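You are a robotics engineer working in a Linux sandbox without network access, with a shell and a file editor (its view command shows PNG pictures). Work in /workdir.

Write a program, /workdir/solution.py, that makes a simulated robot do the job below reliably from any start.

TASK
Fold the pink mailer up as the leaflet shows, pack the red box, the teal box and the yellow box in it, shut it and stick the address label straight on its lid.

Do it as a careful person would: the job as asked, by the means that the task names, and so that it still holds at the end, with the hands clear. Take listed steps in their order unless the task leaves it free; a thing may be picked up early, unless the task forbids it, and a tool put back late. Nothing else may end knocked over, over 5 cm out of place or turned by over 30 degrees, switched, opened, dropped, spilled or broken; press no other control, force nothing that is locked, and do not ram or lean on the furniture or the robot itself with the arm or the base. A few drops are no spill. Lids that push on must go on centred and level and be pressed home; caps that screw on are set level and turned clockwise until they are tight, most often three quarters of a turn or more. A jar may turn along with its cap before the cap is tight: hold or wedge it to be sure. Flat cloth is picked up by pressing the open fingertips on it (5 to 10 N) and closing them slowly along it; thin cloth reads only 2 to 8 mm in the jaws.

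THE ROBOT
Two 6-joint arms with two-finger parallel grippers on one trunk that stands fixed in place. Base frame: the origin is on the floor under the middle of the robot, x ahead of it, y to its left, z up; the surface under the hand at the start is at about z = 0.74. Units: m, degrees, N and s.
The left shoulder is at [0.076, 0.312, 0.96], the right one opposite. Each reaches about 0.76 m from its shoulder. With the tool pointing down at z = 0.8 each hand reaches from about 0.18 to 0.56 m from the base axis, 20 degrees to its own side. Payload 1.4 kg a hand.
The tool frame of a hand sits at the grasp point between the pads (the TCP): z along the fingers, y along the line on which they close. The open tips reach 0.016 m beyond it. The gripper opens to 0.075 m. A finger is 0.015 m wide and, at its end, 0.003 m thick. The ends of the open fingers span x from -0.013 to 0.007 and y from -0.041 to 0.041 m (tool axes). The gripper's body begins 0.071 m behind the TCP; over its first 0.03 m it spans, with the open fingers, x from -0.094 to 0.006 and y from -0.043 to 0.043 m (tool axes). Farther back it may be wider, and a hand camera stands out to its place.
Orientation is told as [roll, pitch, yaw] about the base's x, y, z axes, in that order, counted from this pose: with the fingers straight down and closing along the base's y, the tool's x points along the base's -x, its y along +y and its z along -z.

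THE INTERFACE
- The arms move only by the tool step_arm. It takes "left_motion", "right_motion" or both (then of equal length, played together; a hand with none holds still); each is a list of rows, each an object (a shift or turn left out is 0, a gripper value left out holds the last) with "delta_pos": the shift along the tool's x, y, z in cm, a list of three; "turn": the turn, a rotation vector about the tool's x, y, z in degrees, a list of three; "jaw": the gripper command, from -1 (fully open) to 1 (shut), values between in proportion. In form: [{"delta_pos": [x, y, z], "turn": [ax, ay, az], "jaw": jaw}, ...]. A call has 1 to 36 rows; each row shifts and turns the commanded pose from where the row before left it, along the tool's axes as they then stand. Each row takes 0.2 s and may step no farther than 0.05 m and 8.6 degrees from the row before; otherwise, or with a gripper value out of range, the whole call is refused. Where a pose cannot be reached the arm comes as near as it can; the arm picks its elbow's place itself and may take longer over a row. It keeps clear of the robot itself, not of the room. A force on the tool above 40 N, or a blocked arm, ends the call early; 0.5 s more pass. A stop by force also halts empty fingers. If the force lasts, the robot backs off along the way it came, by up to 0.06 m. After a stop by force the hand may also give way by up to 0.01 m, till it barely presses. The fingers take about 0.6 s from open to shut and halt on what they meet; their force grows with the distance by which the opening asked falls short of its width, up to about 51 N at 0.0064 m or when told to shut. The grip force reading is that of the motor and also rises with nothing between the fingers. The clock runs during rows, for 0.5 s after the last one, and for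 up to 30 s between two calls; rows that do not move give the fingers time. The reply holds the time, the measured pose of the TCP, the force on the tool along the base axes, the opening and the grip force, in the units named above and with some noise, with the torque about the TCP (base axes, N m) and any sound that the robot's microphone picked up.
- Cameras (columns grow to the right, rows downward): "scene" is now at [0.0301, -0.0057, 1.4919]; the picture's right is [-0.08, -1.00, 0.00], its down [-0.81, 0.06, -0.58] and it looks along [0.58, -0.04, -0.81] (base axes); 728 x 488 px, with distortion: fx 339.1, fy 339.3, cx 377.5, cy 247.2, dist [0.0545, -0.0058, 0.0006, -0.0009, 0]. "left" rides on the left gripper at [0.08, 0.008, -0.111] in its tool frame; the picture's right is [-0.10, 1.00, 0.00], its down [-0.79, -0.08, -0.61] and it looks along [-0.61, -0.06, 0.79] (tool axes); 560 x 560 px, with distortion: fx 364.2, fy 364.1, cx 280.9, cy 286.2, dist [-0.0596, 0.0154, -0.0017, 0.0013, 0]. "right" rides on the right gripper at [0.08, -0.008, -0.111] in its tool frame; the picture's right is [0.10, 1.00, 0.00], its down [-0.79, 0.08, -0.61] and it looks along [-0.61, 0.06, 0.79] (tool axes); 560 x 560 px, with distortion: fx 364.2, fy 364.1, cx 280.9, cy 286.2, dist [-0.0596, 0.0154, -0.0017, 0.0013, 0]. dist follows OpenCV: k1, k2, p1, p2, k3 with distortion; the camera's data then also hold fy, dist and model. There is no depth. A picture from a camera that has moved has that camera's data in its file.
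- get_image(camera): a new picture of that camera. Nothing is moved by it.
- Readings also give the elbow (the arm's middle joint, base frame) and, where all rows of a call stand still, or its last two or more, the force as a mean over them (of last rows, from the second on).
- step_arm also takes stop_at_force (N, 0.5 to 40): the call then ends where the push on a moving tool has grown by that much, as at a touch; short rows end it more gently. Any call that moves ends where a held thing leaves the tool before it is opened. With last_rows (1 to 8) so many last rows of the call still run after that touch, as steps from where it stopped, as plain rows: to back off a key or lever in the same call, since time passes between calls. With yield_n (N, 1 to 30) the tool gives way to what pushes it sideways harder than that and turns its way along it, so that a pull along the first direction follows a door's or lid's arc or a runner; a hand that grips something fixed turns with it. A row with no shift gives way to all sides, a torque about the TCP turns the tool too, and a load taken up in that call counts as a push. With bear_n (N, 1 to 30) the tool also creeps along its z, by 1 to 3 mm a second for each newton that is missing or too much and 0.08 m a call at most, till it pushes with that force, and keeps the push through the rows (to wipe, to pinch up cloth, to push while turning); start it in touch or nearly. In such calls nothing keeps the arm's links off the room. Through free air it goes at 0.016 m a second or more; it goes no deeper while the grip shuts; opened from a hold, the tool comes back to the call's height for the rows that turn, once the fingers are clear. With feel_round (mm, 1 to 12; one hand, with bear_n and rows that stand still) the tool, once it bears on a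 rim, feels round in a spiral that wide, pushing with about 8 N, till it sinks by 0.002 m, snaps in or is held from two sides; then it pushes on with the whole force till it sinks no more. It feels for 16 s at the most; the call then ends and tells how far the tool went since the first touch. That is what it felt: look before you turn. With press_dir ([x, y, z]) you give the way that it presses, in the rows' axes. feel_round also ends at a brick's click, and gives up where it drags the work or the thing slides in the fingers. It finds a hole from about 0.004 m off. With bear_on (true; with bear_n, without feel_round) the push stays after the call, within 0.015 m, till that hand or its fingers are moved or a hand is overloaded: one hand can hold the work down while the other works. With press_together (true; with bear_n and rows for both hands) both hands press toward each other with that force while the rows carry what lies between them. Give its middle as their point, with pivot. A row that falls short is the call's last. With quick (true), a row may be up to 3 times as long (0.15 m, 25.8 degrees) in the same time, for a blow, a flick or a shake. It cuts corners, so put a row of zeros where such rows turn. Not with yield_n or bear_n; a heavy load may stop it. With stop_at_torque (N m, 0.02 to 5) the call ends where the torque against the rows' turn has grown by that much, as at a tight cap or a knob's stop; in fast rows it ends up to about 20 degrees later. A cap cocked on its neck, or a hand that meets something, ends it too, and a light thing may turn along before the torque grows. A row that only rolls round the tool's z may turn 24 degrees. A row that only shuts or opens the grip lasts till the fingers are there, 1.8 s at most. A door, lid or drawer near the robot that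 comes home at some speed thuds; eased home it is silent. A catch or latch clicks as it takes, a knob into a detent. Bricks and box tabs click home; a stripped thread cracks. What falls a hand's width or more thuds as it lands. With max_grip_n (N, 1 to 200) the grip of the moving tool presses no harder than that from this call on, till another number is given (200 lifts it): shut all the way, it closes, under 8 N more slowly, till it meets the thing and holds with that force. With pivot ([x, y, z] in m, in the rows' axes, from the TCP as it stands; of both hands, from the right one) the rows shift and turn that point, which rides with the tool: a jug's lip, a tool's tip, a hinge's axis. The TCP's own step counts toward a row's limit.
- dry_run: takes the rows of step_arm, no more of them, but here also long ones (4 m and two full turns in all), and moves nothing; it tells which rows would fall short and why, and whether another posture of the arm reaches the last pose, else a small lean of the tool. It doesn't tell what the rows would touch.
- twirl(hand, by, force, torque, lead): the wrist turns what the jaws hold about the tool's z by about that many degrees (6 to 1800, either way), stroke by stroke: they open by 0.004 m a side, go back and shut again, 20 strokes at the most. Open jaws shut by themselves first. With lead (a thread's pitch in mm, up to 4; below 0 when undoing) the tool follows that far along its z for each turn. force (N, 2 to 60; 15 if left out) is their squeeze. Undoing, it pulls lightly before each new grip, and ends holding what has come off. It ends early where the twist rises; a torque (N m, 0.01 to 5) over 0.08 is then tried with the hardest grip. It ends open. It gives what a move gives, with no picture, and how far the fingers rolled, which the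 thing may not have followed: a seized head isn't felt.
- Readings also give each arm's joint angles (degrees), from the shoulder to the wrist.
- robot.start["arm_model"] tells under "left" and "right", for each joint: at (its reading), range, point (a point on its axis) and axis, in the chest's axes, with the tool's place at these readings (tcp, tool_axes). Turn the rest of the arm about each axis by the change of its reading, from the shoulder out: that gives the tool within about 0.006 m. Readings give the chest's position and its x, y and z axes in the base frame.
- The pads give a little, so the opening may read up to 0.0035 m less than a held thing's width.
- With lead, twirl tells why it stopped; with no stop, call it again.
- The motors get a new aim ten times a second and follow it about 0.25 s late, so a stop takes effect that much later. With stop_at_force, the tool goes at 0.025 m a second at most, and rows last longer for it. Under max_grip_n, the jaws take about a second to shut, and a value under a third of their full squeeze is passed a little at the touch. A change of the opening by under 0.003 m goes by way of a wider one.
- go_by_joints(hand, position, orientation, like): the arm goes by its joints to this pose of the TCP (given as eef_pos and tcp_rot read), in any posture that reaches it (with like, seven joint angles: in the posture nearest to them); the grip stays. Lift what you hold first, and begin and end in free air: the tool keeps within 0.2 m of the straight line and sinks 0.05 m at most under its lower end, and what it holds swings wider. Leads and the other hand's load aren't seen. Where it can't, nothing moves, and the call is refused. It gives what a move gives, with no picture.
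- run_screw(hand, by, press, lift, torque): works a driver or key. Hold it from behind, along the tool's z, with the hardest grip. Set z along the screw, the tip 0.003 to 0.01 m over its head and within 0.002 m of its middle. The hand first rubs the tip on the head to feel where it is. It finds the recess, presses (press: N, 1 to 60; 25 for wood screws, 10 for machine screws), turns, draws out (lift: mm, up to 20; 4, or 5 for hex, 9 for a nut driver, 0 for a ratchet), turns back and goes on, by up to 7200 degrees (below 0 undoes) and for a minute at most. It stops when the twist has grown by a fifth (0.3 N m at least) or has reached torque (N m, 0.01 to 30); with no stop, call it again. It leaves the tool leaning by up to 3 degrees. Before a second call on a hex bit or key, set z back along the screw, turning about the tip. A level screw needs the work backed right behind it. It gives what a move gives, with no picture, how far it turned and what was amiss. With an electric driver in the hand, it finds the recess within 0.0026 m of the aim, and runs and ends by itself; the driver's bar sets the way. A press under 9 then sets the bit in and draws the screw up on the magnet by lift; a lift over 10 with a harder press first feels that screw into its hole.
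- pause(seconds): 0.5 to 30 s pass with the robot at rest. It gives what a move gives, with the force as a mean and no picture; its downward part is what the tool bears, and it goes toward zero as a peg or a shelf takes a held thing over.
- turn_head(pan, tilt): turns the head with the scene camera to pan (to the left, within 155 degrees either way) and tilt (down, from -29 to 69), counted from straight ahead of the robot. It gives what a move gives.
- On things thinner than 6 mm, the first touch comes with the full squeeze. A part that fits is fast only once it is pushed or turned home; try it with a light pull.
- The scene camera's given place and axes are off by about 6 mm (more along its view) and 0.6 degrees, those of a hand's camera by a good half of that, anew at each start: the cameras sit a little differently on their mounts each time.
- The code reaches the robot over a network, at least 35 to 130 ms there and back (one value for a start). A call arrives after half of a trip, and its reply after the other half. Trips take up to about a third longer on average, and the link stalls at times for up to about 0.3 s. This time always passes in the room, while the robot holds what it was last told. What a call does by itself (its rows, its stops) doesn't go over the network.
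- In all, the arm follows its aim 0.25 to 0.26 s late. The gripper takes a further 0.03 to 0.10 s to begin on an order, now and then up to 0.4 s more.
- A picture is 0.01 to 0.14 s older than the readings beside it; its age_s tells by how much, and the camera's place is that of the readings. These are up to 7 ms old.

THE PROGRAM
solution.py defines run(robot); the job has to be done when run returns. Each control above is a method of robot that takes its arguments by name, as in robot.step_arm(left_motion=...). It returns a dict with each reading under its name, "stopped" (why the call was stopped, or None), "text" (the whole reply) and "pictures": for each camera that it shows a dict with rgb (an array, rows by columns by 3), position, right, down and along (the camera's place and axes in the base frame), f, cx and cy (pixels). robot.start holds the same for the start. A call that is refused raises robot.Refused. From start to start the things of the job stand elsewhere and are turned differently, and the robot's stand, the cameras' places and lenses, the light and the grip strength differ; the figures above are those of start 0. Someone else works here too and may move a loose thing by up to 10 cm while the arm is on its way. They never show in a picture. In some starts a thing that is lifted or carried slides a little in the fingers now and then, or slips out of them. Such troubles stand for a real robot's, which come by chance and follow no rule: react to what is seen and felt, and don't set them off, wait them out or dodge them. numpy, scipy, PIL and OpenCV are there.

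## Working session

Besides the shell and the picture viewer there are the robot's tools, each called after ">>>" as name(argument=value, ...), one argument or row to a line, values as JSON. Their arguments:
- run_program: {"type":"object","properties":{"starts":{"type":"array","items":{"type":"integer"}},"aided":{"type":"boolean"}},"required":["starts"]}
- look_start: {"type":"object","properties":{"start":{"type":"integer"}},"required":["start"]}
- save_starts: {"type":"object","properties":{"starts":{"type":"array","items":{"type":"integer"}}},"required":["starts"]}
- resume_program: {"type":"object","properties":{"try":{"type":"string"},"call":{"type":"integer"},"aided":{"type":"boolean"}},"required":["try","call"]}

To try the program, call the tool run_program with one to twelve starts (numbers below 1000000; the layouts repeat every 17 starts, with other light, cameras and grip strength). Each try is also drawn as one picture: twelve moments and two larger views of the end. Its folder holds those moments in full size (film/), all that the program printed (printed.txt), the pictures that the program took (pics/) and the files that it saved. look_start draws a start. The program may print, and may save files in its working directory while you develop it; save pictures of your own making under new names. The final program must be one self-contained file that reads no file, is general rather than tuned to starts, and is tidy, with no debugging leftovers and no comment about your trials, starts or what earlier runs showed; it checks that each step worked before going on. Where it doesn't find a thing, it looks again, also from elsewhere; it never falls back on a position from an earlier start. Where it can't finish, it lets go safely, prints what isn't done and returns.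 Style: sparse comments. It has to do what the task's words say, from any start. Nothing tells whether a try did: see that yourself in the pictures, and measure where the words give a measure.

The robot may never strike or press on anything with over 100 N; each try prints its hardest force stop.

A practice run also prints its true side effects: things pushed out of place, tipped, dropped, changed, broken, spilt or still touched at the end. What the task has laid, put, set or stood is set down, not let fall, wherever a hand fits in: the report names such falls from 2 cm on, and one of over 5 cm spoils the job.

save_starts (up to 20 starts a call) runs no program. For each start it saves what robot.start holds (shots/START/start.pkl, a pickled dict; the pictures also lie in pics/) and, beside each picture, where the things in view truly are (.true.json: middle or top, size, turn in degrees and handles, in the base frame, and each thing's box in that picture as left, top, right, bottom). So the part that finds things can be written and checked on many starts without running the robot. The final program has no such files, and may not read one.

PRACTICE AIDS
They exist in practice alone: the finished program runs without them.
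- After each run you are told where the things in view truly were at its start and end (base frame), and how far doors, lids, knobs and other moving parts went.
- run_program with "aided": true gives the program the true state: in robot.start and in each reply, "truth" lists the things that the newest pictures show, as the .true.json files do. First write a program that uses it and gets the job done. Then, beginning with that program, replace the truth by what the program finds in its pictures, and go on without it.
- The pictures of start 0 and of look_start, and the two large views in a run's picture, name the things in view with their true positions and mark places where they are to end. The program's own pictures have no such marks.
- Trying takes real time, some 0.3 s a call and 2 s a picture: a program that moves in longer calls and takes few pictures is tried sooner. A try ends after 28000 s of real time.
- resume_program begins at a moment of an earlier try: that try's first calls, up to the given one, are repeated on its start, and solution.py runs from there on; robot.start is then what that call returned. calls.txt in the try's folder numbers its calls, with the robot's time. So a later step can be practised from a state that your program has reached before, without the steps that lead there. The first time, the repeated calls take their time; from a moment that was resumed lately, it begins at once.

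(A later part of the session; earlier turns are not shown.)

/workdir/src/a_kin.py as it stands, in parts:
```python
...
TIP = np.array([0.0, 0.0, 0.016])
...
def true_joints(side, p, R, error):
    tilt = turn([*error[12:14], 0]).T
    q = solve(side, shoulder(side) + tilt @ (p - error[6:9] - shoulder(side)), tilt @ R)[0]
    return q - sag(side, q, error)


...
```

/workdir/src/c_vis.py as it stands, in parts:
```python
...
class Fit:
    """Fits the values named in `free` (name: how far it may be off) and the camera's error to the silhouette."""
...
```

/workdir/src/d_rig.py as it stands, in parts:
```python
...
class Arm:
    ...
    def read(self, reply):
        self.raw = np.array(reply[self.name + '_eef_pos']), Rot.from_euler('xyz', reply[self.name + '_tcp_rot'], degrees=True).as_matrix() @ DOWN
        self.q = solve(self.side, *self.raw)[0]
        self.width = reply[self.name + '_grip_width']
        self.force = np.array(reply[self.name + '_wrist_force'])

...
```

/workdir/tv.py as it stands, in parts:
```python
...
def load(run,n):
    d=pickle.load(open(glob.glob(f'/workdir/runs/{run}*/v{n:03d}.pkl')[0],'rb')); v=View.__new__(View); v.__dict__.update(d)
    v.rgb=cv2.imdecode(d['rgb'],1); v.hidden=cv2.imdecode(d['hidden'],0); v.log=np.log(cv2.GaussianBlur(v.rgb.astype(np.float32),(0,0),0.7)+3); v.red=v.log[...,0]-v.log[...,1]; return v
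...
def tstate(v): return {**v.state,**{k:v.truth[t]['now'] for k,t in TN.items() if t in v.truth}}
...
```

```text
truly, parts that move: pink mailer front wall turns from 90 (shut) to 0 (open) degrees: -0 at the start, -0 to 11.1 on the way, 0 at the end; pink mailer right front ear turns from 90 (shut) to 0 (open) degrees: -0 at the start, -0 to 0.7 on the way, 0.5 at the end; pink mailer right outer wall turns from 90 (shut) to 0 (open) degrees: 0 at the start, 0 to 0.4 on the way, 0.4 at the end; pink mailer right wall top turns from 90 (shut) to 0 (open) degrees: -0 at the start, -0.1 to -0 on the way, -0.1 at the end; pink mailer left front ear turns from 90 (shut) to 0 (open) degrees: -0 at the start, -0 to 0.6 on the way, 0.6 at the end; pink mailer right inner wall turns from 90 (shut) to 0 (open) degrees: -0 at the start, -0.1 to -0 on the way, -0.1 at the end; pink mailer left outer wall turns from 90 (shut) to 0 (open) degrees: 0.1 at the start, 0 to 0.2 on the way, 0.1 at the end; pink mailer back wall turns from 90 (shut) to 0 (open) degrees: 0.1 at the start, -0 to 0.1 on the way, 0.1 at the end

start 5: the program ran to its end; ended at 194 s after 124 calls; force stops 3, the hardest at 40 N; side effects: none; picture: runs/090_start5/film.png
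truly, at the start (base frame, m): pink mailer middle [0.427, -0.176, 0.741], turned -110.0 degrees; red box middle [0.524, 0.158, 0.759], turned -91.0 degrees; pink mailer inside top [0.431, -0.178, 0.742], turned -110.0 degrees; teal box middle [0.439, 0.16, 0.76], turned -91.0 degrees; yellow box middle [0.354, 0.161, 0.759], turned -91.0 degrees; address label middle [0.467, -0.48, 0.815], turned -98.0 degrees; pink mailer right front ear middle [0.308, -0.253, 0.741], turned to -0.0 degrees (shut 90.0, open 0.0); pink mailer right outer wall middle [0.385, -0.291, 0.741], turned to -0.0 degrees (shut 90.0, open 0.0); pink mailer front wall middle [0.345, -0.147, 0.741], turned to 0.0 degrees (shut 90.0, open 0.0); pink mailer right wall top middle [0.374, -0.322, 0.741], turned to 0.0 degrees (shut 90.0, open 0.0); purple gift board middle [0.439, 0.16, 0.745], turned -91.0 degrees; pink mailer right inner wall middle [0.362, -0.353, 0.741], turned to 0.0 degrees (shut 90.0, open 0.0); pink mailer left front ear middle [0.385, -0.041, 0.741], turned to -0.0 degrees (shut 90.0, open 0.0); pink mailer right back ear middle [0.468, -0.312, 0.741], turned to 0.0 degrees (shut 90.0, open 0.0); pink mailer back wall middle [0.509, -0.206, 0.741], turned to -0.0 degrees (shut 90.0, open 0.0); pink mailer left inner wall middle [0.491, 0.0, 0.741], turned to 0.0 degrees (shut 90.0, open 0.0)
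truly, at the end (base frame, m): pink mailer middle [0.439, -0.201, 0.741], turned -107.0 degrees; red box middle [0.524, 0.158, 0.759], turned -91.0 degrees; pink mailer inside top [0.442, -0.202, 0.742], turned -107.0 degrees; teal box middle [0.439, 0.16, 0.76], turned -91.0 degrees; yellow box middle [0.354, 0.161, 0.759], turned -91.0 degrees; pink mailer front wall middle [0.356, -0.176, 0.741], turned to 0.2 degrees (shut 90.0, open 0.0); pink mailer right front ear middle [0.324, -0.285, 0.742], turned to 1.0 degrees (shut 90.0, open 0.0); pink mailer right outer wall middle [0.404, -0.318, 0.741], turned to 0.0 degrees (shut 90.0, open 0.0); pink mailer right wall top middle [0.394, -0.349, 0.741], turned to 0.0 degrees (shut 90.0, open 0.0); pink mailer right inner wall middle [0.385, -0.381, 0.741], turned to -0.0 degrees (shut 90.0, open 0.0); pink mailer left front ear middle [0.389, -0.068, 0.741], turned to 0.4 degrees (shut 90.0, open 0.0); pink mailer back wall middle [0.522, -0.226, 0.741], turned to -0.0 degrees (shut 90.0, open 0.0); pink mailer right back ear middle [0.488, -0.333, 0.741], turned to 0.1 degrees (shut 90.0, open 0.0); pink mailer left outer wall middle [0.473, -0.084, 0.741], turned to 0.1 degrees (shut 90.0, open 0.0); pink mailer left wall top middle [0.483, -0.052, 0.741], turned to -0.1 degrees (shut 90.0, open 0.0); pink mailer left back ear middle [0.553, -0.117, 0.741], turned to 0.2 degrees (shut 90.0, open 0.0)
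truly, parts that move: pink mailer right front ear turns from 90 (shut) to 0 (open) degrees: -0 at the start, -0 to 1.2 on the way, 1 at the end; pink mailer right outer wall turns from 90 (shut) to 0 (open) degrees: -0 at the start, -0 to 0.4 on the way, 0 at the end; pink mailer front wall turns from 90 (shut) to 0 (open) degrees: 0 at the start, 0 to 1.8 on the way, 0.2 at the end; pink mailer right wall top turns from 90 (shut) to 0 (open) degrees: 0 at the start, 0 to 0 on the way, 0 at the end; pink mailer right inner wall turns from 90 (shut) to 0 (open) degrees: 0 at the start, 0 to 0 on the way, -0 at the end; pink mailer left front ear turns from 90 (shut) to 0 (open) degrees: -0 at the start, -0 to 0.5 on the way, 0.4 at the end; pink mailer right back ear turns from 90 (shut) to 0 (open) degrees: 0 at the start, 0 to 0.1 on the way, 0.1 at the end; pink mailer back wall turns from 90 (shut) to 0 (open) degrees: -0 at the start, -0.3 to -0 on the way, -0 at the end

start 6: the program crashed; ended at 88 s after 68 calls; force stops 0; side effects: none; picture: runs/090_start6/film.png
truly, at the start (base frame, m): pink mailer middle [0.328, -0.182, 0.741], turned -99.0 degrees; red box middle [0.485, 0.149, 0.759], turned 88.0 degrees; pink mailer inside top [0.332, -0.182, 0.742], turned -99.0 degrees; teal box middle [0.57, 0.146, 0.76], turned 88.0 degrees; yellow box middle [0.655, 0.144, 0.759], turned 88.0 degrees; address label middle [0.383, -0.497, 0.815], turned -77.0 degrees; pink mailer right outer wall middle [0.309, -0.302, 0.741], turned to -0.0 degrees (shut 90.0, open 0.0); pink mailer right back ear middle [0.395, -0.307, 0.741], turned to 0.0 degrees (shut 90.0, open 0.0); pink mailer right wall top middle [0.304, -0.335, 0.741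], turned to 0.0 degrees (shut 90.0, open 0.0); pink mailer back wall middle [0.414, -0.195, 0.741], turned to -0.0 degrees (shut 90.0, open 0.0); pink mailer right inner wall middle [0.299, -0.368, 0.741], turned to 0.0 degrees (shut 90.0, open 0.0); pink mailer right front ear middle [0.226, -0.28, 0.741], turned to -0.0 degrees (shut 90.0, open 0.0); pink mailer front wall middle [0.242, -0.168, 0.741], turned to 0.0 degrees (shut 90.0, open 0.0); pink mailer right lid wing middle [0.483, -0.313, 0.741], turned to 0.0 degrees (shut 90.0, open 0.0); pink mailer lid middle [0.499, -0.209, 0.741], turned to -0.0 degrees (shut 90.0, open 0.0); yellow polishing cloth middle [0.54, 0.377, 0.757], its own corners [[0.442, 0.399, 0.741], [0.482, 0.38, 0.742], [0.617, 0.332, 0.741], [0.603, 0.462, 0.741]], 27% lying open
truly, at the end (base frame, m): pink mailer middle [0.328, -0.182, 0.741], turned -99.0 degrees; red box middle [0.485, 0.149, 0.759], turned 88.0 degrees; pink mailer inside top [0.332, -0.182, 0.742], turned -99.0 degrees; teal box middle [0.57, 0.146, 0.76], turned 88.0 degrees; yellow box middle [0.655, 0.144, 0.759], turned 88.0 degrees; address label middle [0.383, -0.497, 0.815], turned -77.0 degrees; pink mailer front wall middle [0.242, -0.168, 0.741], turned to 0.0 degrees (shut 90.0, open 0.0); pink mailer right front ear middle [0.226, -0.28, 0.741], turned to -0.0 degrees (shut 90.0, open 0.0); pink mailer right outer wall middle [0.309, -0.302, 0.741], turned to -0.0 degrees (shut 90.0, open 0.0); pink mailer right wall top middle [0.304, -0.335, 0.741], turned to 0.0 degrees (shut 90.0, open 0.0); pink mailer left front ear middle [0.261, -0.057, 0.741], turned to -0.0 degrees (shut 90.0, open 0.0); pink mailer right inner wall middle [0.299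, -0.368, 0.741], turned to 0.0 degrees (shut 90.0, open 0.0); pink mailer back wall middle [0.414, -0.195, 0.741], turned to -0.0 degrees (shut 90.0, open 0.0); pink mailer right back ear middle [0.395, -0.307, 0.741], turned to 0.0 degrees (shut 90.0, open 0.0); pink mailer left outer wall middle [0.347, -0.061, 0.741], turned to -0.0 degrees (shut 90.0, open 0.0); pink mailer left wall top middle [0.352, -0.028, 0.741], turned to 0.0 degrees (shut 90.0, open 0.0)
truly, parts that move: pink mailer right outer wall turns from 90 (shut) to 0 (open) degrees: -0 at the start, -0 to -0 on the way, -0 at the end; pink mailer right back ear turns from 90 (shut) to 0 (open) degrees: 0 at the start, 0 to 0 on the way, 0 at the end; pink mailer right wall top turns from 90 (shut) to 0 (open) degrees: 0 at the start, 0 to 0 on the way, 0 at the end; pink mailer back wall turns from 90 (shut) to 0 (open) degrees: -0 at the start, -0 to -0 on the way, -0 at the end; pink mailer right inner wall turns from 90 (shut) to 0 (open) degrees: 0 at the start, 0 to 0 on the way, 0 at the end; pink mailer right front ear turns from 90 (shut) to 0 (open) degrees: -0 at the start, -0 to -0 on the way, -0 at the end; pink mailer front wall turns from 90 (shut) to 0 (open) degrees: 0 at the start, 0 to 0 on the way, 0 at the end; pink mailer right lid wing turns from 90 (shut) to 0 (open) degrees: 0 at the start, 0 to 0 on the way, 0 at the end
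Traceback (most recent call last):
  File "solution.py", line 1942, in run
    m.go((x, 0, 0, (90, -40 if last else -9, 0, f['nod']), None, (0, 0, -int(f['P2']))), spin=f['spin'], max_grip_n=int(f['grip']), point=inner)
    ~~~~^^^^^^^^^^^^^^^^^^^^^^^^^^^^^^^^^^^^^^^^^^^^^^^^^^^^^^^^^^^^^^^^^^^^^^^^^^^^^^^^^^^^^^^^^^^^^^^^^^^^^^^^^^^^^^^^^^^^^^^^^^^^^^^^^^^^^^^^
  File "solution.py", line 619, in go
    return self.rig.move({self.arm: self.path(points)}, **options)
           ~~~~~~~~~~~~~^^^^^^^^^^^^^^^^^^^^^^^^^^^^^^^^^^^^^^^^^^
  File "solution.py", line 1888, in move
    ok = _move(self, paths, speed, spin, **k)
  File "solution.py", line 568, in move
    raise Stop(why or 'a pose was out of reach')
<run_path>.Stop: a pose was out of reach

During handling of the above exception, another exception occurred:

Traceback (most recent call last):
  File "solution.py", line 1953, in run
    m.go((27, 0, 40, None, OPEN, FREE), free=True)
    ~~~~^^^^^^^^^^^^^^^^^^^^^^^^^^^^^^^^^^^^^^^^^^
  File "solution.py", line 619, in go
    return self.rig.move({self.arm: self.path(points)}, **options)
           ~~~~~~~~~~~~~^^^^^^^^^^^^^^^^^^^^^^^^^^^^^^^^^^^^^^^^^^
  File "solution.py", line 1888, in move
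    ok = _move(self, paths, speed, spin, **k)
  File "solution.py", line 568, in move
    raise Stop(why or 'a pose was out of reach')
<run_path>.Stop: a pose was out of reach

start 7: the program ran to its end; ended at 192 s after 132 calls; force stops 1, the hardest at 40 N; side effects: none; picture: runs/090_start7/film.png
truly, at the start (base frame, m): pink mailer middle [0.344, -0.25, 0.741], turned -111.0 degrees; red box middle [0.529, 0.121, 0.759], turned -91.0 degrees; pink mailer inside top [0.348, -0.251, 0.742], turned -111.0 degrees; teal box middle [0.444, 0.123, 0.76], turned -91.0 degrees; yellow box middle [0.359, 0.125, 0.759], turned -91.0 degrees; address label middle [0.365, -0.507, 0.815], turned -122.0 degrees; pink mailer right outer wall middle [0.3, -0.364, 0.741], turned to -0.0 degrees (shut 90.0, open 0.0); pink mailer back wall middle [0.425, -0.281, 0.741], turned to -0.0 degrees (shut 90.0, open 0.0); pink mailer front wall middle [0.263, -0.219, 0.741], turned to 0.0 degrees (shut 90.0, open 0.0); pink mailer right back ear middle [0.383, -0.386, 0.741], turned to 0.0 degrees (shut 90.0, open 0.0); pink mailer right front ear middle [0.223, -0.325, 0.741], turned to -0.0 degrees (shut 90.0, open 0.0); pink mailer right wall top middle [0.288, -0.395, 0.741], turned to 0.0 degrees (shut 90.0, open 0.0); pink mailer right inner wall middle [0.276, -0.425, 0.741], turned to 0.0 degrees (shut 90.0, open 0.0); pink mailer left outer wall middle [0.388, -0.136, 0.741], turned to -0.0 degrees (shut 90.0, open 0.0); pink mailer left back ear middle [0.464, -0.175, 0.741], turned to 0.0 degrees (shut 90.0, open 0.0); pink mailer lid middle [0.505, -0.312, 0.741], turned to -0.0 degrees (shut 90.0, open 0.0)
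truly, at the end (base frame, m): pink mailer middle [0.37, -0.276, 0.741], turned -110.0 degrees; red box middle [0.529, 0.121, 0.759], turned -91.0 degrees; pink mailer inside top [0.374, -0.277, 0.742], turned -110.0 degrees; teal box middle [0.444, 0.123, 0.76], turned -91.0 degrees; yellow box middle [0.359, 0.125, 0.759], turned -91.0 degrees; address label middle [0.365, -0.507, 0.815], turned -122.0 degrees; pink mailer front wall middle [0.289, -0.247, 0.745], turned to 7.5 degrees (shut 90.0, open 0.0); pink mailer left front ear middle [0.328, -0.141, 0.745], turned to 0.7 degrees (shut 90.0, open 0.0); pink mailer left outer wall middle [0.411, -0.161, 0.741], turned to 0.1 degrees (shut 90.0, open 0.0); pink mailer left wall top middle [0.422, -0.13, 0.741], turned to -0.0 degrees (shut 90.0, open 0.0); pink mailer left inner wall middle [0.433, -0.099, 0.741], turned to -0.0 degrees (shut 90.0, open 0.0); pink mailer right front ear middle [0.252, -0.354, 0.745], turned to 0.4 degrees (shut 90.0, open 0.0); pink mailer back wall middle [0.452, -0.305, 0.741], turned to -0.2 degrees (shut 90.0, open 0.0); pink mailer left back ear middle [0.488, -0.198, 0.741], turned to 0.0 degrees (shut 90.0, open 0.0); pink mailer right outer wall middle [0.329, -0.391, 0.741], turned to 0.2 degrees (shut 90.0, open 0.0); pink mailer right back ear middle [0.413, -0.411, 0.741], turned to -0.0 degrees (shut 90.0, open 0.0)
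truly, parts that move: pink mailer right outer wall turns from 90 (shut) to 0 (open) degrees: -0 at the start, -0 to 0.3 on the way, 0.2 at the end; pink mailer back wall turns from 90 (shut) to 0 (open) degrees: -0 at the start, -1.6 to -0 on the way, -0.2 at the end; pink mailer front wall turns from 90 (shut) to 0 (open) degrees: 0 at the start, 0 to 11.6 on the way, 7.5 at the end; pink mailer right back ear turns from 90 (shut) to 0 (open) degrees: 0 at the start, 0 to 0 on the way, -0 at the end; pink mailer right front ear turns from 90 (shut) to 0 (open) degrees: -0 at the start, -0 to 0.4 on the way, 0.4 at the end; pink mailer right wall top turns from 90 (shut) to 0 (open) degrees: 0 at the start, -0.1 to 0 on the way, -0.1 at the end; pink mailer right inner wall turns from 90 (shut) to 0 (open) degrees: 0 at the start, 0 to 0 on the way, 0 at the end; pink mailer left outer wall turns from 90 (shut) to 0 (open) degrees: -0 at the start, -0 to 0.6 on the way, 0.1 at the end

start 8: the program ran to its end; ended at 203 s after 127 calls; force stops 4, the hardest at 46 N; side effects: none; picture: runs/090_start8/film.png
truly, at the start (base frame, m): pink mailer middle [0.443, -0.156, 0.741], turned -62.0 degrees; red box middle [0.575, 0.201, 0.759], turned -78.0 degrees; pink mailer inside top [0.447, -0.155, 0.742], turned -62.0 degrees; teal box middle [0.492, 0.183, 0.76], turned -78.0 degrees; yellow box middle [0.408, 0.166, 0.759], turned -78.0 degrees; address label middle [0.518, -0.495, 0.815], turned -97.0 degrees; pink mailer front wall middle [0.367, -0.197, 0.741], turned to 0.0 degrees (shut 90.0, open 0.0); pink mailer left inner wall middle [0.354, 0.009, 0.741], turned to 0.0 degrees (shut 90.0, open 0.0); pink mailer left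 wall top middle [0.37, -0.02, 0.741], turned to 0.0 degrees (shut 90.0, open 0.0); pink mailer right front ear middle [0.422, -0.297, 0.741], turned to -0.0 degrees (shut 90.0, open 0.0); pink mailer left front ear middle [0.315, -0.097, 0.741], turned to -0.0 degrees (shut 90.0, open 0.0); pink mailer left outer wall middle [0.386, -0.049, 0.741], turned to -0.0 degrees (shut 90.0, open 0.0); pink mailer left back ear middle [0.465, -0.016, 0.741], turned to 0.0 degrees (shut 90.0, open 0.0); pink mailer right outer wall middle [0.501, -0.264, 0.741], turned to -0.0 degrees (shut 90.0, open 0.0); purple gift board middle [0.492, 0.183, 0.745], turned -78.0 degrees; pink mailer right wall top middle [0.517, -0.293, 0.741], turned to 0.0 degrees (shut 90.0, open 0.0)
truly, at the end (base frame, m): pink mailer middle [0.465, -0.162, 0.741], turned -64.0 degrees; red box middle [0.575, 0.201, 0.759], turned -78.0 degrees; pink mailer inside top [0.469, -0.16, 0.742], turned -64.0 degrees; teal box middle [0.492, 0.183, 0.76], turned -78.0 degrees; yellow box middle [0.408, 0.166, 0.759], turned -78.0 degrees; address label middle [0.518, -0.495, 0.815], turned -97.0 degrees; pink mailer front wall middle [0.388, -0.199, 0.748], turned to 13.1 degrees (shut 90.0, open 0.0); pink mailer left front ear middle [0.34, -0.096, 0.748], turned to 0.2 degrees (shut 90.0, open 0.0); pink mailer left outer wall middle [0.413, -0.052, 0.741], turned to 0.3 degrees (shut 90.0, open 0.0); pink mailer left wall top middle [0.398, -0.022, 0.741], turned to 0.0 degrees (shut 90.0, open 0.0); pink mailer left inner wall middle [0.384, 0.008, 0.742], turned to 0.0 degrees (shut 90.0, open 0.0); pink mailer back wall middle [0.544, -0.124, 0.741], turned to -0.0 degrees (shut 90.0, open 0.0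); pink mailer left back ear middle [0.493, -0.023, 0.741], turned to 0.0 degrees (shut 90.0, open 0.0); pink mailer right outer wall middle [0.518, -0.272, 0.741], turned to 0.2 degrees (shut 90.0, open 0.0); pink mailer right wall top middle [0.532, -0.302, 0.741], turned to -0.1 degrees (shut 90.0, open 0.0); pink mailer right back ear middle [0.591, -0.227, 0.741], turned to 0.5 degrees (shut 90.0, open 0.0)
truly, parts that move: pink mailer front wall turns from 90 (shut) to 0 (open) degrees: 0 at the start, 0 to 13.2 on the way, 13.1 at the end; pink mailer left inner wall turns from 90 (shut) to 0 (open) degrees: 0 at the start, 0 to 0.1 on the way, 0 at the end; pink mailer left wall top turns from 90 (shut) to 0 (open) degrees: 0 at the start, -0.1 to 0.1 on the way, 0 at the end; pink mailer right front ear turns from 90 (shut) to 0 (open) degrees: -0 at the start, -0 to 0.5 on the way, 0.3 at the end; pink mailer left front ear turns from 90 (shut) to 0 (open) degrees: -0 at the start, -0 to 0.2 on the way, 0.2 at the end; pink mailer left outer wall turns from 90 (shut) to 0 (open) degrees: -0 at the start, -0 to 0.6 on the way, 0.3 at the end; pink mailer left back ear turns from 90 (shut) to 0 (open) degrees: 0 at the start, 0 to 0 on the way, 0 at the end; pink mailer right outer wall turns from 90 (shut) to 0 (open) degrees: -0 at the start, -0 to 0.4 on the way, 0.2 at the end

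start 10: the program ran to its end; ended at 201 s after 131 calls; force stops 2, the hardest at 40 N; side effects: none; picture: runs/090_start10/film.png
truly, at the start (base frame, m): pink mailer middle [0.449, 0.056, 0.741], turned -52.0 degrees; red box middle [0.506, 0.323, 0.761], turned -109.0 degrees; pink mailer inside top [0.452, 0.059, 0.742], turned -52.0 degrees; teal box middle [0.425, 0.351, 0.761], turned -109.0 degrees; yellow box middle [0.345, 0.378, 0.76], turned -109.0 degrees; address label middle [0.462, -0.295, 0.815], turned -72.0 degrees; pink mailer left inner wall middle [0.333, 0.204, 0.741], turned to -0.0 degrees (shut 90.0, open 0.0); pink mailer front wall middle [0.381, 0.003, 0.741], turned to 0.0 degrees (shut 90.0, open 0.0); pink mailer left wall top middle [0.353, 0.178, 0.741], turned to -0.0 degrees (shut 90.0, open 0.0); pink mailer left front ear middle [0.312, 0.092, 0.741], turned to 0.0 degrees (shut 90.0, open 0.0); pink mailer left outer wall middle [0.374, 0.152, 0.741], turned to -0.0 degrees (shut 90.0, open 0.0); pink mailer left back ear middle [0.446, 0.198, 0.741], turned to -0.0 degrees (shut 90.0, open 0.0); pink mailer right front ear middle [0.452, -0.085, 0.741], turned to 0.0 degrees (shut 90.0, open 0.0); purple gift board middle [0.425, 0.351, 0.746], turned -109.0 degrees; pink mailer left lid wing middle [0.52, 0.247, 0.741], turned to -0.1 degrees (shut 90.0, open 0.0); pink mailer right outer wall middle [0.525, -0.039, 0.741], turned to 0.0 degrees (shut 90.0, open 0.0)
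truly, at the end (base frame, m): pink mailer middle [0.445, 0.055, 0.741], turned -50.0 degrees; pink mailer inside top [0.448, 0.057, 0.742], turned -50.0 degrees; address label middle [0.462, -0.295, 0.815], turned -72.0 degrees; pink mailer front wall middle [0.378, 0.0, 0.741], turned to 0.1 degrees (shut 90.0, open 0.0); pink mailer left front ear middle [0.307, 0.088, 0.741], turned to 0.7 degrees (shut 90.0, open 0.0); pink mailer left outer wall middle [0.367, 0.149, 0.741], turned to 0.1 degrees (shut 90.0, open 0.0); pink mailer left wall top middle [0.346, 0.174, 0.741], turned to 0.1 degrees (shut 90.0, open 0.0); pink mailer right front ear middle [0.452, -0.087, 0.741], turned to 0.5 degrees (shut 90.0, open 0.0); pink mailer left inner wall middle [0.325, 0.2, 0.741], turned to 0.0 degrees (shut 90.0, open 0.0); pink mailer back wall middle [0.512, 0.111, 0.741], turned to -0.2 degrees (shut 90.0, open 0.0); pink mailer left back ear middle [0.439, 0.197, 0.741], turned to 0.1 degrees (shut 90.0, open 0.0); pink mailer right outer wall middle [0.523, -0.039, 0.741], turned to 0.2 degrees (shut 90.0, open 0.0); pink mailer right wall top middle [0.544, -0.065, 0.741], turned to -0.2 degrees (shut 90.0, open 0.0); pink mailer right back ear middle [0.583, 0.022, 0.741], turned to 0.2 degrees (shut 90.0, open 0.0); pink mailer right inner wall middle [0.565, -0.09, 0.741], turned to -0.2 degrees (shut 90.0, open 0.0); pink mailer lid middle [0.578, 0.165, 0.741], turned to 0.1 degrees (shut 90.0, open 0.0)
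truly, parts that move: pink mailer left inner wall turns from 90 (shut) to 0 (open) degrees: -0 at the start, -0 to -0 on the way, 0 at the end; pink mailer front wall turns from 90 (shut) to 0 (open) degrees: 0 at the start, -0.3 to 12.2 on the way, 0.1 at the end; pink mailer left wall top turns from 90 (shut) to 0 (open) degrees: -0 at the start, -0 to 0.1 on the way, 0.1 at the end; pink mailer left front ear turns from 90 (shut) to 0 (open) degrees: 0 at the start, 0 to 0.7 on the way, 0.7 at the end; pink mailer left outer wall turns from 90 (shut) to 0 (open) degrees: -0 at the start, -0 to 0.2 on the way, 0.1 at the end; pink mailer left back ear turns from 90 (shut) to 0 (open) degrees: -0 at the start, -0 to 0.1 on the way, 0.1 at the end; pink mailer right front ear turns from 90 (shut) to 0 (open) degrees: 0 at the start, 0 to 0.5 on the way, 0.5 at the end; pink mailer left lid wing turns from 90 (shut) to 0 (open) degrees: -0.1 at the start, -0.1 to -0.1 on the way, -0.1 at the end

start 13: the program ran to its end; ended at 209 s after 132 calls; force stops 3, the hardest at 40 N; side effects: none; picture: runs/090_start13/film.png
truly, at the start (base frame, m): pink mailer middle [0.332, -0.24, 0.741], turned -53.0 degrees; red box middle [0.301, 0.133, 0.759], turned 100.0 degrees; pink mailer inside top [0.335, -0.238, 0.742], turned -53.0 degrees; teal box middle [0.385, 0.148, 0.76], turned 100.0 degrees; yellow box middle [0.468, 0.164, 0.759], turned 100.0 degrees; address label middle [0.384, -0.503, 0.815], turned -126.0 degrees; pink mailer left inner wall middle [0.219, -0.089, 0.741], turned to 0.0 degrees (shut 90.0, open 0.0); pink mailer left back ear middle [0.332, -0.098, 0.741], turned to 0.0 degrees (shut 90.0, open 0.0);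 pink mailer left wall top middle [0.239, -0.116, 0.741], turned to 0.0 degrees (shut 90.0, open 0.0); pink mailer front wall middle [0.262, -0.292, 0.741], turned to 0.0 degrees (shut 90.0, open 0.0); pink mailer left lid wing middle [0.408, -0.051, 0.741], turned to 0.0 degrees (shut 90.0, open 0.0); pink mailer back wall middle [0.401, -0.188, 0.741], turned to -0.0 degrees (shut 90.0, open 0.0); pink mailer left outer wall middle [0.259, -0.142, 0.741], turned to -0.0 degrees (shut 90.0, open 0.0); purple gift board middle [0.385, 0.148, 0.745], turned 100.0 degrees; pink mailer left front ear middle [0.195, -0.201, 0.741], turned to -0.0 degrees (shut 90.0, open 0.0); pink mailer right outer wall middle [0.405, -0.338, 0.741], turned to -0.0 degrees (shut 90.0, open 0.0)
truly, at the end (base frame, m): pink mailer middle [0.333, -0.227, 0.741], turned -54.0 degrees; red box middle [0.301, 0.133, 0.759], turned 100.0 degrees; pink mailer inside top [0.336, -0.225, 0.742], turned -54.0 degrees; teal box middle [0.385, 0.148, 0.76], turned 100.0 degrees; yellow box middle [0.468, 0.164, 0.759], turned 100.0 degrees; pink mailer front wall middle [0.263, -0.277, 0.749], turned to 15.0 degrees (shut 90.0, open 0.0); pink mailer right front ear middle [0.33, -0.368, 0.749], turned to 0.6 degrees (shut 90.0, open 0.0); pink mailer right outer wall middle [0.404, -0.327, 0.741], turned to 0.2 degrees (shut 90.0, open 0.0); pink mailer right wall top middle [0.423, -0.354, 0.741], turned to 0.0 degrees (shut 90.0, open 0.0); pink mailer right inner wall middle [0.442, -0.38, 0.741], turned to 0.0 degrees (shut 90.0, open 0.0); pink mailer left front ear middle [0.199, -0.184, 0.749], turned to 0.5 degrees (shut 90.0, open 0.0); pink mailer back wall middle [0.404, -0.177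, 0.741], turned to -0.1 degrees (shut 90.0, open 0.0); pink mailer right back ear middle [0.468, -0.27, 0.741], turned to 0.1 degrees (shut 90.0, open 0.0); pink mailer left outer wall middle [0.262, -0.128, 0.741], turned to 0.1 degrees (shut 90.0, open 0.0); pink mailer left wall top middle [0.243, -0.101, 0.741], turned to -0.1 degrees (shut 90.0, open 0.0); pink mailer left back ear middle [0.337, -0.086, 0.741], turned to 0.2 degrees (shut 90.0, open 0.0)
truly, parts that move: pink mailer left inner wall turns from 90 (shut) to 0 (open) degrees: 0 at the start, 0 to 0 on the way, 0 at the end; pink mailer left back ear turns from 90 (shut) to 0 (open) degrees: 0 at the start, 0 to 0.2 on the way, 0.2 at the end; pink mailer left wall top turns from 90 (shut) to 0 (open) degrees: 0 at the start, -0.1 to 0 on the way, -0.1 at the end; pink mailer front wall turns from 90 (shut) to 0 (open) degrees: 0 at the start, 0 to 42.4 on the way, 15 at the end; pink mailer left lid wing turns from 90 (shut) to 0 (open) degrees: 0 at the start, 0 to 0 on the way, 0 at the end; pink mailer back wall turns from 90 (shut) to 0 (open) degrees: -0 at the start, -0.3 to -0 on the way, -0.1 at the end; pink mailer left outer wall turns from 90 (shut) to 0 (open) degrees: -0 at the start, -0 to 0.3 on the way, 0.1 at the end; pink mailer left front ear turns from 90 (shut) to 0 (open) degrees: -0 at the start, -0 to 0.5 on the way, 0.5 at the end

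start 15: the program ran to its end; ended at 187 s after 136 calls; force stops 2, the hardest at 40 N; side effects: none; picture: runs/090_start15/film.png
truly, at the start (base frame, m): pink mailer middle [0.394, -0.113, 0.741], turned -92.0 degrees; red box middle [0.677, 0.189, 0.759], turned -104.0 degrees; pink mailer inside top [0.398, -0.113, 0.742], turned -92.0 degrees; teal box middle [0.595, 0.209, 0.76], turned -104.0 degrees; yellow box middle [0.512, 0.229, 0.759], turned -104.0 degrees; pink mailer right outer wall middle [0.39, -0.235, 0.741], turned to -0.0 degrees (shut 90.0, open 0.0); pink mailer right front ear middle [0.305, -0.223, 0.741], turned to -0.0 degrees (shut 90.0, open 0.0); pink mailer front wall middle [0.308, -0.11, 0.741], turned to 0.0 degrees (shut 90.0, open 0.0); pink mailer right wall top middle [0.388, -0.268, 0.741], turned to 0.0 degrees (shut 90.0, open 0.0); pink mailer left inner wall middle [0.402, 0.075, 0.741], turned to 0.0 degrees (shut 90.0, open 0.0); pink mailer left wall top middle [0.401, 0.042, 0.741], turned to 0.0 degrees (shut 90.0, open 0.0); pink mailer left front ear middle [0.314, 0.003, 0.741], turned to -0.0 degrees (shut 90.0, open 0.0); pink mailer right back ear middle [0.475, -0.23, 0.741], turned to 0.0 degrees (shut 90.0, open 0.0); pink mailer right inner wall middle [0.387, -0.301, 0.741], turned to 0.0 degrees (shut 90.0, open 0.0); pink mailer back wall middle [0.481, -0.117, 0.741], turned to -0.0 degrees (shut 90.0, open 0.0); pink mailer left outer wall middle [0.399, 0.009, 0.741], turned to -0.0 degrees (shut 90.0, open 0.0)
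truly, at the end (base frame, m): pink mailer middle [0.427, -0.124, 0.741], turned -89.0 degrees; red box middle [0.677, 0.189, 0.759], turned -104.0 degrees; pink mailer inside top [0.431, -0.124, 0.742], turned -89.0 degrees; teal box middle [0.595, 0.209, 0.76], turned -104.0 degrees; yellow box middle [0.512, 0.229, 0.759], turned -104.0 degrees; address label middle [0.43, -0.518, 0.815], turned -83.0 degrees; pink mailer front wall middle [0.341, -0.126, 0.745], turned to 6.8 degrees (shut 90.0, open 0.0); pink mailer right front ear middle [0.345, -0.239, 0.745], turned to 0.6 degrees (shut 90.0, open 0.0); pink mailer right outer wall middle [0.43, -0.246, 0.741], turned to 0.1 degrees (shut 90.0, open 0.0); pink mailer right wall top middle [0.431, -0.28, 0.741], turned to 0.1 degrees (shut 90.0, open 0.0); pink mailer right inner wall middle [0.431, -0.313, 0.741], turned to 0.0 degrees (shut 90.0, open 0.0); pink mailer left front ear middle [0.34, -0.013, 0.745], turned to 0.4 degrees (shut 90.0, open 0.0); pink mailer back wall middle [0.514, -0.123, 0.741], turned to -0.0 degrees (shut 90.0, open 0.0); pink mailer right back ear middle [0.515, -0.236, 0.741], turned to 0.2 degrees (shut 90.0, open 0.0); pink mailer left outer wall middle [0.425, -0.003, 0.741], turned to 0.2 degrees (shut 90.0, open 0.0); pink mailer left wall top middle [0.424, 0.031, 0.741], turned to -0.1 degrees (shut 90.0, open 0.0)
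truly, parts that move: pink mailer right outer wall turns from 90 (shut) to 0 (open) degrees: -0 at the start, -0 to 0.4 on the way, 0.1 at the end; pink mailer right front ear turns from 90 (shut) to 0 (open) degrees: -0 at the start, -0 to 0.6 on the way, 0.6 at the end; pink mailer front wall turns from 90 (shut) to 0 (open) degrees: 0 at the start, 0 to 12.5 on the way, 6.8 at the end; pink mailer right wall top turns from 90 (shut) to 0 (open) degrees: 0 at the start, 0 to 0.1 on the way, 0.1 at the end; pink mailer left inner wall turns from 90 (shut) to 0 (open) degrees: 0 at the start, 0 to 0 on the way, 0 at the end; pink mailer left wall top turns from 90 (shut) to 0 (open) degrees: 0 at the start, -0.2 to 0 on the way, -0.1 at the end; pink mailer left front ear turns from 90 (shut) to 0 (open) degrees: -0 at the start, -0 to 0.4 on the way, 0.4 at the end; pink mailer right back ear turns from 90 (shut) to 0 (open) degrees: 0 at the start, 0 to 0.2 on the way, 0.2 at the end
```

```bash
cd /workdir; cat > ex.py <<'E'
import glob,re,numpy as np,sys
R=[]
for f in sorted(glob.glob(f'runs/{sys.argv[1]}_start*/exp.txt')):
    s=int(re.search(r'start(\d+)',f)[1]); line=''
    for l in open(f):
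        if l[0]=='S': line+='S'; continue
        d={k:float(v) for k,v in re.findall(r'(\w+)=(\S+)',l)}; a=list(map(float,l.split(' a ')[1].split())); d['w']=list(map(float,l.split(' w ')[1].split(' a ')[0].split()))
        d.update(a=a,s=s,t=int(l.split()[1]),n=sum(x>4+d['rest'] for x in a[1:])); R.append(d); line+=str(d['n'])
    print(s,line,R[-1]['a'],R[-1]['rest'])
R=[r for r in R if r['t']<13 and r['rest']<1]
print(len(R))
for k in 'P lean nod gap sq grip P2 spin'.split():
    print(k,' '.join(f"{v:g}: {np.mean([r['n']>0 for r in R if r[k]==v]):.2f}/{np.mean([r['n']>3 for r in R if r[k]==v]):.2f} ({sum(r[k]==v for r in R)})" for v in sorted({r[k] for r in R})))
for r in [r for r in R if r['n']>0][:24]: print(r['s'],*[f"{r[k]:g}" for k in 'P lean nod gap sq grip P2 spin moved outer z'.split()],'w',*r['w'],'a',*r['a'])
E
python3 ex.py 090
```

```text
0 40S40400440S0S [0.0, 0.7] 0.5
1 400044400S0001 [0.6, 40.9] 0.0
10 000SS400400400 [0.5, 0.2] 0.1
13 4S0400S00S40001 [0.9, 42.4] 1.0
15 400230S04400S1 [0.2, 6.8] 0.3
4 444040S4000040 [0.3, 0.1] 0.0
5 000S00S00000S0 [0.1, 0.2] 0.1
6 00000S [0.0, 0.0] 0.0
7 0S040404000000 [0.3, 2.3] 0.1
8 4S0040000SS00S [0.1, 0.1] 0.0
101
P 19: 0.17/0.15 (46) 29: 0.42/0.40 (55)
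lean 0.5: 0.51/0.47 (43) 3.5: 0.16/0.16 (58)
nod -10: 0.27/0.23 (26) 0: 0.29/0.26 (42) 10: 0.36/0.36 (33)
gap 3: 0.32/0.29 (38) 7: 0.30/0.29 (63)
sq 16: 0.38/0.37 (52) 30: 0.22/0.20 (49)
grip 6: 0.27/0.27 (33) 13: 0.31/0.28 (29) 22: 0.33/0.31 (39)
P2 16: 0.21/0.17 (52) 27: 0.41/0.41 (49)
spin 15: 0.29/0.29 (52) 42: 0.33/0.29 (49)
0 19 0.5 0 7 30 6 27 15 -1.8 -13.2 -4.2 w 53.8 53.8 53.8 53.8 53.8 a 1.2 10.2 10.2 10.2 10.2
0 29 0.5 10 7 16 22 27 42 3.1 -5 -6.2 w 65.6 60.8 60.2 60.2 60.2 a 0.6 10.0 9.9 9.9 9.9
0 29 3.5 0 3 30 13 27 42 2.2 -4.4 -6.6 w 52.5 52.2 52.2 52.2 52.2 a 0.5 10.1 10.1 10.1 10.1
0 29 0.5 0 7 16 13 16 15 4 -4.5 -6.7 w 66.2 65.9 65.9 65.9 65.9 a 0.4 10.9 10.9 10.9 10.9
0 29 0.5 10 7 16 22 27 15 2.7 -4.1 -7.6 w 65.3 64.6 59.8 59.5 59.5 a 0.5 9.9 10.4 10.4 10.4
1 19 0.5 0 7 16 13 27 15 3.6 -4.8 -1.8 w 65.1 64.7 64.7 64.7 64.7 a 0.4 10.3 10.4 10.4 10.4
1 29 3.5 -10 3 16 13 16 15 5 -3.6 -1.8 w 60.5 60.1 60.1 60.1 60.1 a 0.3 10.1 10.1 10.1 10.1
1 29 3.5 0 7 16 6 27 42 5 -4.4 -3.3 w 60.8 60.8 60.8 60.5 60.5 a 0.2 9.5 9.5 9.5 9.5
1 29 3.5 0 3 16 22 27 15 2.8 -2.7 -4.3 w 62.4 62.0 61.6 61.6 61.6 a 0.4 10.1 10.3 10.3 10.3
10 19 0.5 10 7 16 13 16 42 2 -4.7 -1.5 w 66.6 66.6 66.6 66.6 66.6 a 0.3 10.2 10.3 10.3 10.3
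10 29 0.5 10 3 16 22 16 42 1.4 -2.3 -5.3 w 70.7 59.9 52.5 52.5 52.5 a 0.4 11.2 12.2 12.1 12.1
10 29 0.5 0 7 30 6 27 42 2.8 -6 -5.4 w 58.8 58.8 58.8 58.8 58.8 a 0.5 8.9 9.0 9.0 9.0
13 29 3.5 -10 7 30 22 27 15 5 -5.8 -1.4 w 52.8 52.8 52.8 52.6 52.6 a 0.6 10.4 10.4 10.5 10.5
13 19 0.5 10 7 16 22 27 15 0.8 -10.5 -1.3 w 63.1 62.4 62.4 62.2 62.2 a 0.9 11.7 11.7 11.7 11.7
13 19 0.5 10 7 16 22 27 42 0.6 -8.3 -0.8 w 65.8 65.5 65.3 65.0 64.8 a 0.4 10.9 11.1 11.1 11.2
15 29 0.5 -10 3 30 6 16 15 0 -4.3 -3.9 w 64.2 63.7 63.7 63.7 63.7 a 0.8 11.2 11.4 11.4 11.4
15 19 0.5 0 7 16 13 16 42 0 -8 -4.3 w 66.0 65.1 64.9 49.9 a 0.2 11.7 11.7 0.1
15 29 0.5 -10 3 30 22 16 42 0 -2.5 -4.1 w 65.1 53.8 52.4 52.4 49.7 a 1.0 12.4 12.5 12.5 0.1
15 29 0.5 0 7 30 6 16 15 -1 -9.5 -5.3 w 58.9 59.1 59.1 59.1 59.1 a 1.8 11.3 11.4 11.4 11.4
15 29 3.5 10 3 16 6 27 42 3 -1.9 -5.5 w 63.0 62.8 62.8 62.8 62.8 a 0.2 9.4 9.4 9.4 9.4
4 29 0.5 -10 3 30 13 27 15 1 -3.6 -1.8 w 60.9 60.5 60.5 60.5 60.4 a 0.4 9.6 9.6 9.6 9.7
4 29 0.5 -10 7 16 6 16 42 2.2 -6.7 -2 w 63.5 62.8 62.7 62.7 62.7 a 0.3 10.0 10.0 10.0 10.0
4 29 0.5 10 7 16 13 16 15 2.2 -4.1 -3.5 w 67.5 60.0 59.8 59.7 59.7 a 0.3 11.1 11.0 10.9 10.9
4 29 3.5 0 3 30 22 27 42 2.9 -5.1 -4.2 w 53.4 53.2 53.2 53.2 53.1 a 0.5 9.9 9.9 9.9 9.9
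```

```bash
cd /workdir && cat >> ex.py <<'E'
print()
for P in (19,29):
  for l in (0.5,3.5):
    for sq in (16,30):
        q=[r for r in R if (r['P'],r['lean'],r['sq'])==(P,l,sq)]; print(P,l,sq,f"{sum(r['n']>0 for r in q)}/{len(q)}",'fail w0:',*[f"{r['w'][0]:.0f}" for r in q if not r['n']])
print('fails at lean .5')
for r in [r for r in R if r['n']==0 and r['lean']==0.5]: print(r['s'],*[f"{r[k]:g}" for k in 'P nod gap sq grip P2 spin moved outer z'.split()],'w',*r['w'],'a',*r['a'])
E
python3 ex.py 090 | tail -32; grep -h "stopped" runs/090_start*/log.txt | cut -c1-150 | head -4; grep -h "^S" runs/090_start*/exp.txt | grep -oE "'P': [^,]*|'P2': [^,]*" | sed 's/np.int64//' | paste - - | sort | uniq -c
```

```text
4 29 3.5 0 3 30 22 27 42 2.9 -5.1 -4.2 w 53.4 53.2 53.2 53.2 53.1 a 0.5 9.9 9.9 9.9 9.9

19 0.5 16 6/17 fail w0: 71 65 72 65 69 68 64 68 51 65 66
19 0.5 30 2/6 fail w0: 52 53 58 52
19 3.5 16 0/10 fail w0: 51 54 56 52 50 62 54 51 50 54
19 3.5 30 0/13 fail w0: 51 50 51 50 52 51 51 51 50 50 51 51 51
29 0.5 16 9/12 fail w0: 66 72 73
29 0.5 30 5/8 fail w0: 60 54 54
29 3.5 16 5/13 fail w0: 54 54 51 56 55 59 54 58
29 3.5 30 4/22 fail w0: 51 50 51 52 51 51 51 53 52 51 53 50 59 57 54 52 55 56
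fails at lean .5
0 19 0 3 16 6 16 15 0 -3.1 -4.2 w 71.4 50.6 a 0.0 0.7
1 19 10 7 30 22 16 42 0 -8.2 -1.2 w 51.5 49.1 a 0.5 0.1
1 19 10 7 16 22 16 42 1.4 -7.5 -1.2 w 65.1 51.9 a 0.3 0.1
10 29 10 7 16 22 16 42 2.2 -4.3 -6.9 w 66.2 50.7 a 0.5 0.1
13 19 10 3 16 13 27 42 0 -3 -0.8 w 71.5 52.8 a 0.0 0.9
13 19 10 7 16 22 16 15 0 -8.5 -0.7 w 65.3 49.9 a 0.3 1.0
13 19 0 7 30 13 27 15 -3 -10.4 -1.1 w 52.6 49.4 a 1.7 0.2
13 19 0 3 16 6 27 15 0 -5 -1.9 w 68.9 51.4 a 0.0 1.0
15 29 0 3 30 13 16 15 -3 -6.8 -4.5 w 59.8 49.9 a 1.0 0.1
15 19 0 7 30 13 16 15 -3 -10 -3.7 w 57.5 49.0 a 1.3 0.1
15 19 0 7 16 13 16 42 0 -7 -3.3 w 67.6 49.2 a 0.5 0.8
4 29 10 7 30 6 16 15 1.9 -6.3 -5.4 w 53.7 49.4 a 0.4 0.0
4 29 10 7 30 22 16 42 3.2 -5.4 -5.7 w 53.6 50.0 a 0.8 0.0
5 19 10 7 16 6 16 42 0.9 -9.6 0.2 w 64.1 49.7 a 0.2 1.1
5 19 0 7 16 13 16 42 0 -6.3 -0.5 w 67.7 49.3 a 0.2 0.9
5 19 -10 7 30 22 27 42 0 -9.2 0.3 w 51.8 48.6 a 1.6 0.2
6 19 10 7 16 6 27 15 0 -10.5 36.8 w 50.7 50.7 a 0.0 0.0
7 29 10 3 16 6 27 42 0 -3.6 -1.9 w 71.6 54.7 a 0.0 0.1
7 29 0 3 16 6 27 15 0 -2 -2.8 w 72.7 71.3 a 0.0 0.2
7 19 -10 7 16 22 16 42 0.3 -7.1 -0.5 w 65.2 51.5 a 0.2 0.4
8 19 0 7 16 6 27 42 0.9 -7.3 -4.3 w 66.5 48.9 a 0.0 1.1
   >> ['stopped in row 1 (right hand): the force on the tool passed its limit at 40 N (the readings are from after the stop); the commanded pose is no
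   >> ['stopped in row 1 (right hand): the force on the tool passed its limit at 40 N (the readings are from after the stop); the commanded pose is no
   >> ['stopped in row 6 (right hand): the force on the tool passed its limit at 40 N (the readings are from after the stop); the commanded pose is no
   >> ['stopped in row 1 (right hand): the force on the tool passed its limit at 40 N (the readings are from after the stop); the commanded pose is no
      3 'P': (19)	'P2': (16)
      9 'P': (29)	'P2': (16)
      7 'P': (29)	'P2': (27)
      2 'P': 27	'P2': 25
```

```bash
cd /workdir && ls runs/089_start13 | grep -v "^v" ; ls runs/089_start13/pics | head -3; ls runs/089_start13/pics | wc -l; cat > cal2.py <<'E'
exec(open('/workdir/tv.py').read())
# collect observations (q, mount, true camera pose, weight) from all hand views of a run
def collect(run):
    st=pickle.load(open(f'runs/{run}/state.pkl','rb')); arms=pickle.loads(st[max(st)])[2]; out=[]
    js=sorted(glob.glob(f'runs/{run}/pics/*.json')); js=[j for j in js if 'true' not in j]
    for f in sorted(glob.glob(f'runs/{run}/v*.pkl')):
        n=int(f[-7:-4]); v=load(run,n)
        if v.cam=='scene': continue
        k=v.cam=='right'; side=-1 if k else 1
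        if n<25: out.append((n,v.cam,None,v)); continue
        p,R=v.hands[k][0]; q=true_joints(side,p-R@TIP,R,arms[k]['error']); out.append((n,v.cam,q,v))
    return out,arms
obs,arms=collect('089_start13')
for n,c,q,v in obs:
    if n in (47,57,64,70,74,78):
        st=tstate(v); m=v.truth['pink mailer']; 
        fit=Fit(v,st,{},(0.01,2),(48,36,24,16,10,6,4)); print(n,c,q.round(),(fit.e[:3]*1000).round(1),fit.e[3:].round(1),fit.count,round(fit.share,2), round(v.state['x']*1000),round(v.state['y']*1000),round(v.state['a']),np.round(m['centre'],3),m['yaw']+90,m['tilt'])
print(arms[0]['error'].round(3))
E
python3 cal2.py; cat runs/089_start13/pics/$(ls runs/089_start13/pics | grep json | sed -n 5p) | head -c 600
```

```text
calls.txt
film
film.png
log.txt
pics
printed.txt
solution.py
state.pkl
000_left.json
000_left.png
000_right.json
176
47 left [24. 65. 50. 51. 50. 22.] [-3.6  1.1 -0.2] [-0.1 -0.2  0.2] 128 0.9 359 -145 -10 [ 0.352 -0.153  0.742] -10.0 0
57 right [-24.  27.  87.  58.  62. -21.] [1.5 7.2 4.3] [-1.9  0.2  1.4] 190 0.92 462 -159 0 [ 0.456 -0.168  0.745] -1.0 2
64 left [21. 60. 33. 69. 66. -3.] [-10.6   7.3 -14.2] [0.9 2.7 0. ] 208 0.87 443 -138 -30 [ 0.433 -0.148  0.741] -30.0 0
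70 left [21. 50. 51. 60. 66. -2.] [0.1 1.1 1. ] [0.2 0.3 0.5] 150 0.69 423 -140 -30 [ 0.411 -0.149  0.742] -29.0 0
74 left [23. 47. 55. 59. 66. -1.] [ 0.2 -2.4 -1. ] [-0.5 -0.3 -0.3] 183 0.82 413 -141 -31 [ 0.404 -0.145  0.742] -30.0 0
78 left [23. 48. 54. 60. 66. -1.] [-1.6 -2.3  0.2] [0.2 0.6 0.6] 233 0.93 413 -139 -31 [ 0.404 -0.144  0.742] -31.0 0
[-0.003  0.075  0.923  1.945  1.049 -3.166  0.019  0.003  0.001  0.075  0.176  0.343  0.443 -0.769  0.002  0.001 -0.003 -0.093  0.024  0.075]
{"position": [0.153, 0.3381, 1.0865], "right": [0.1017, 0.9947, 0.0089], "down": [0.7826, -0.0855, 0.6167], "along": [0.6142, -0.0558, -0.7872], "f": 364.2, "cx": 280.9, "cy": 286.2, "fy": 364.1, "dist": [-0.0596, 0.0154, -0.0017, 0.0013, 0], "model": "radial", "age_s": 0.021}
```

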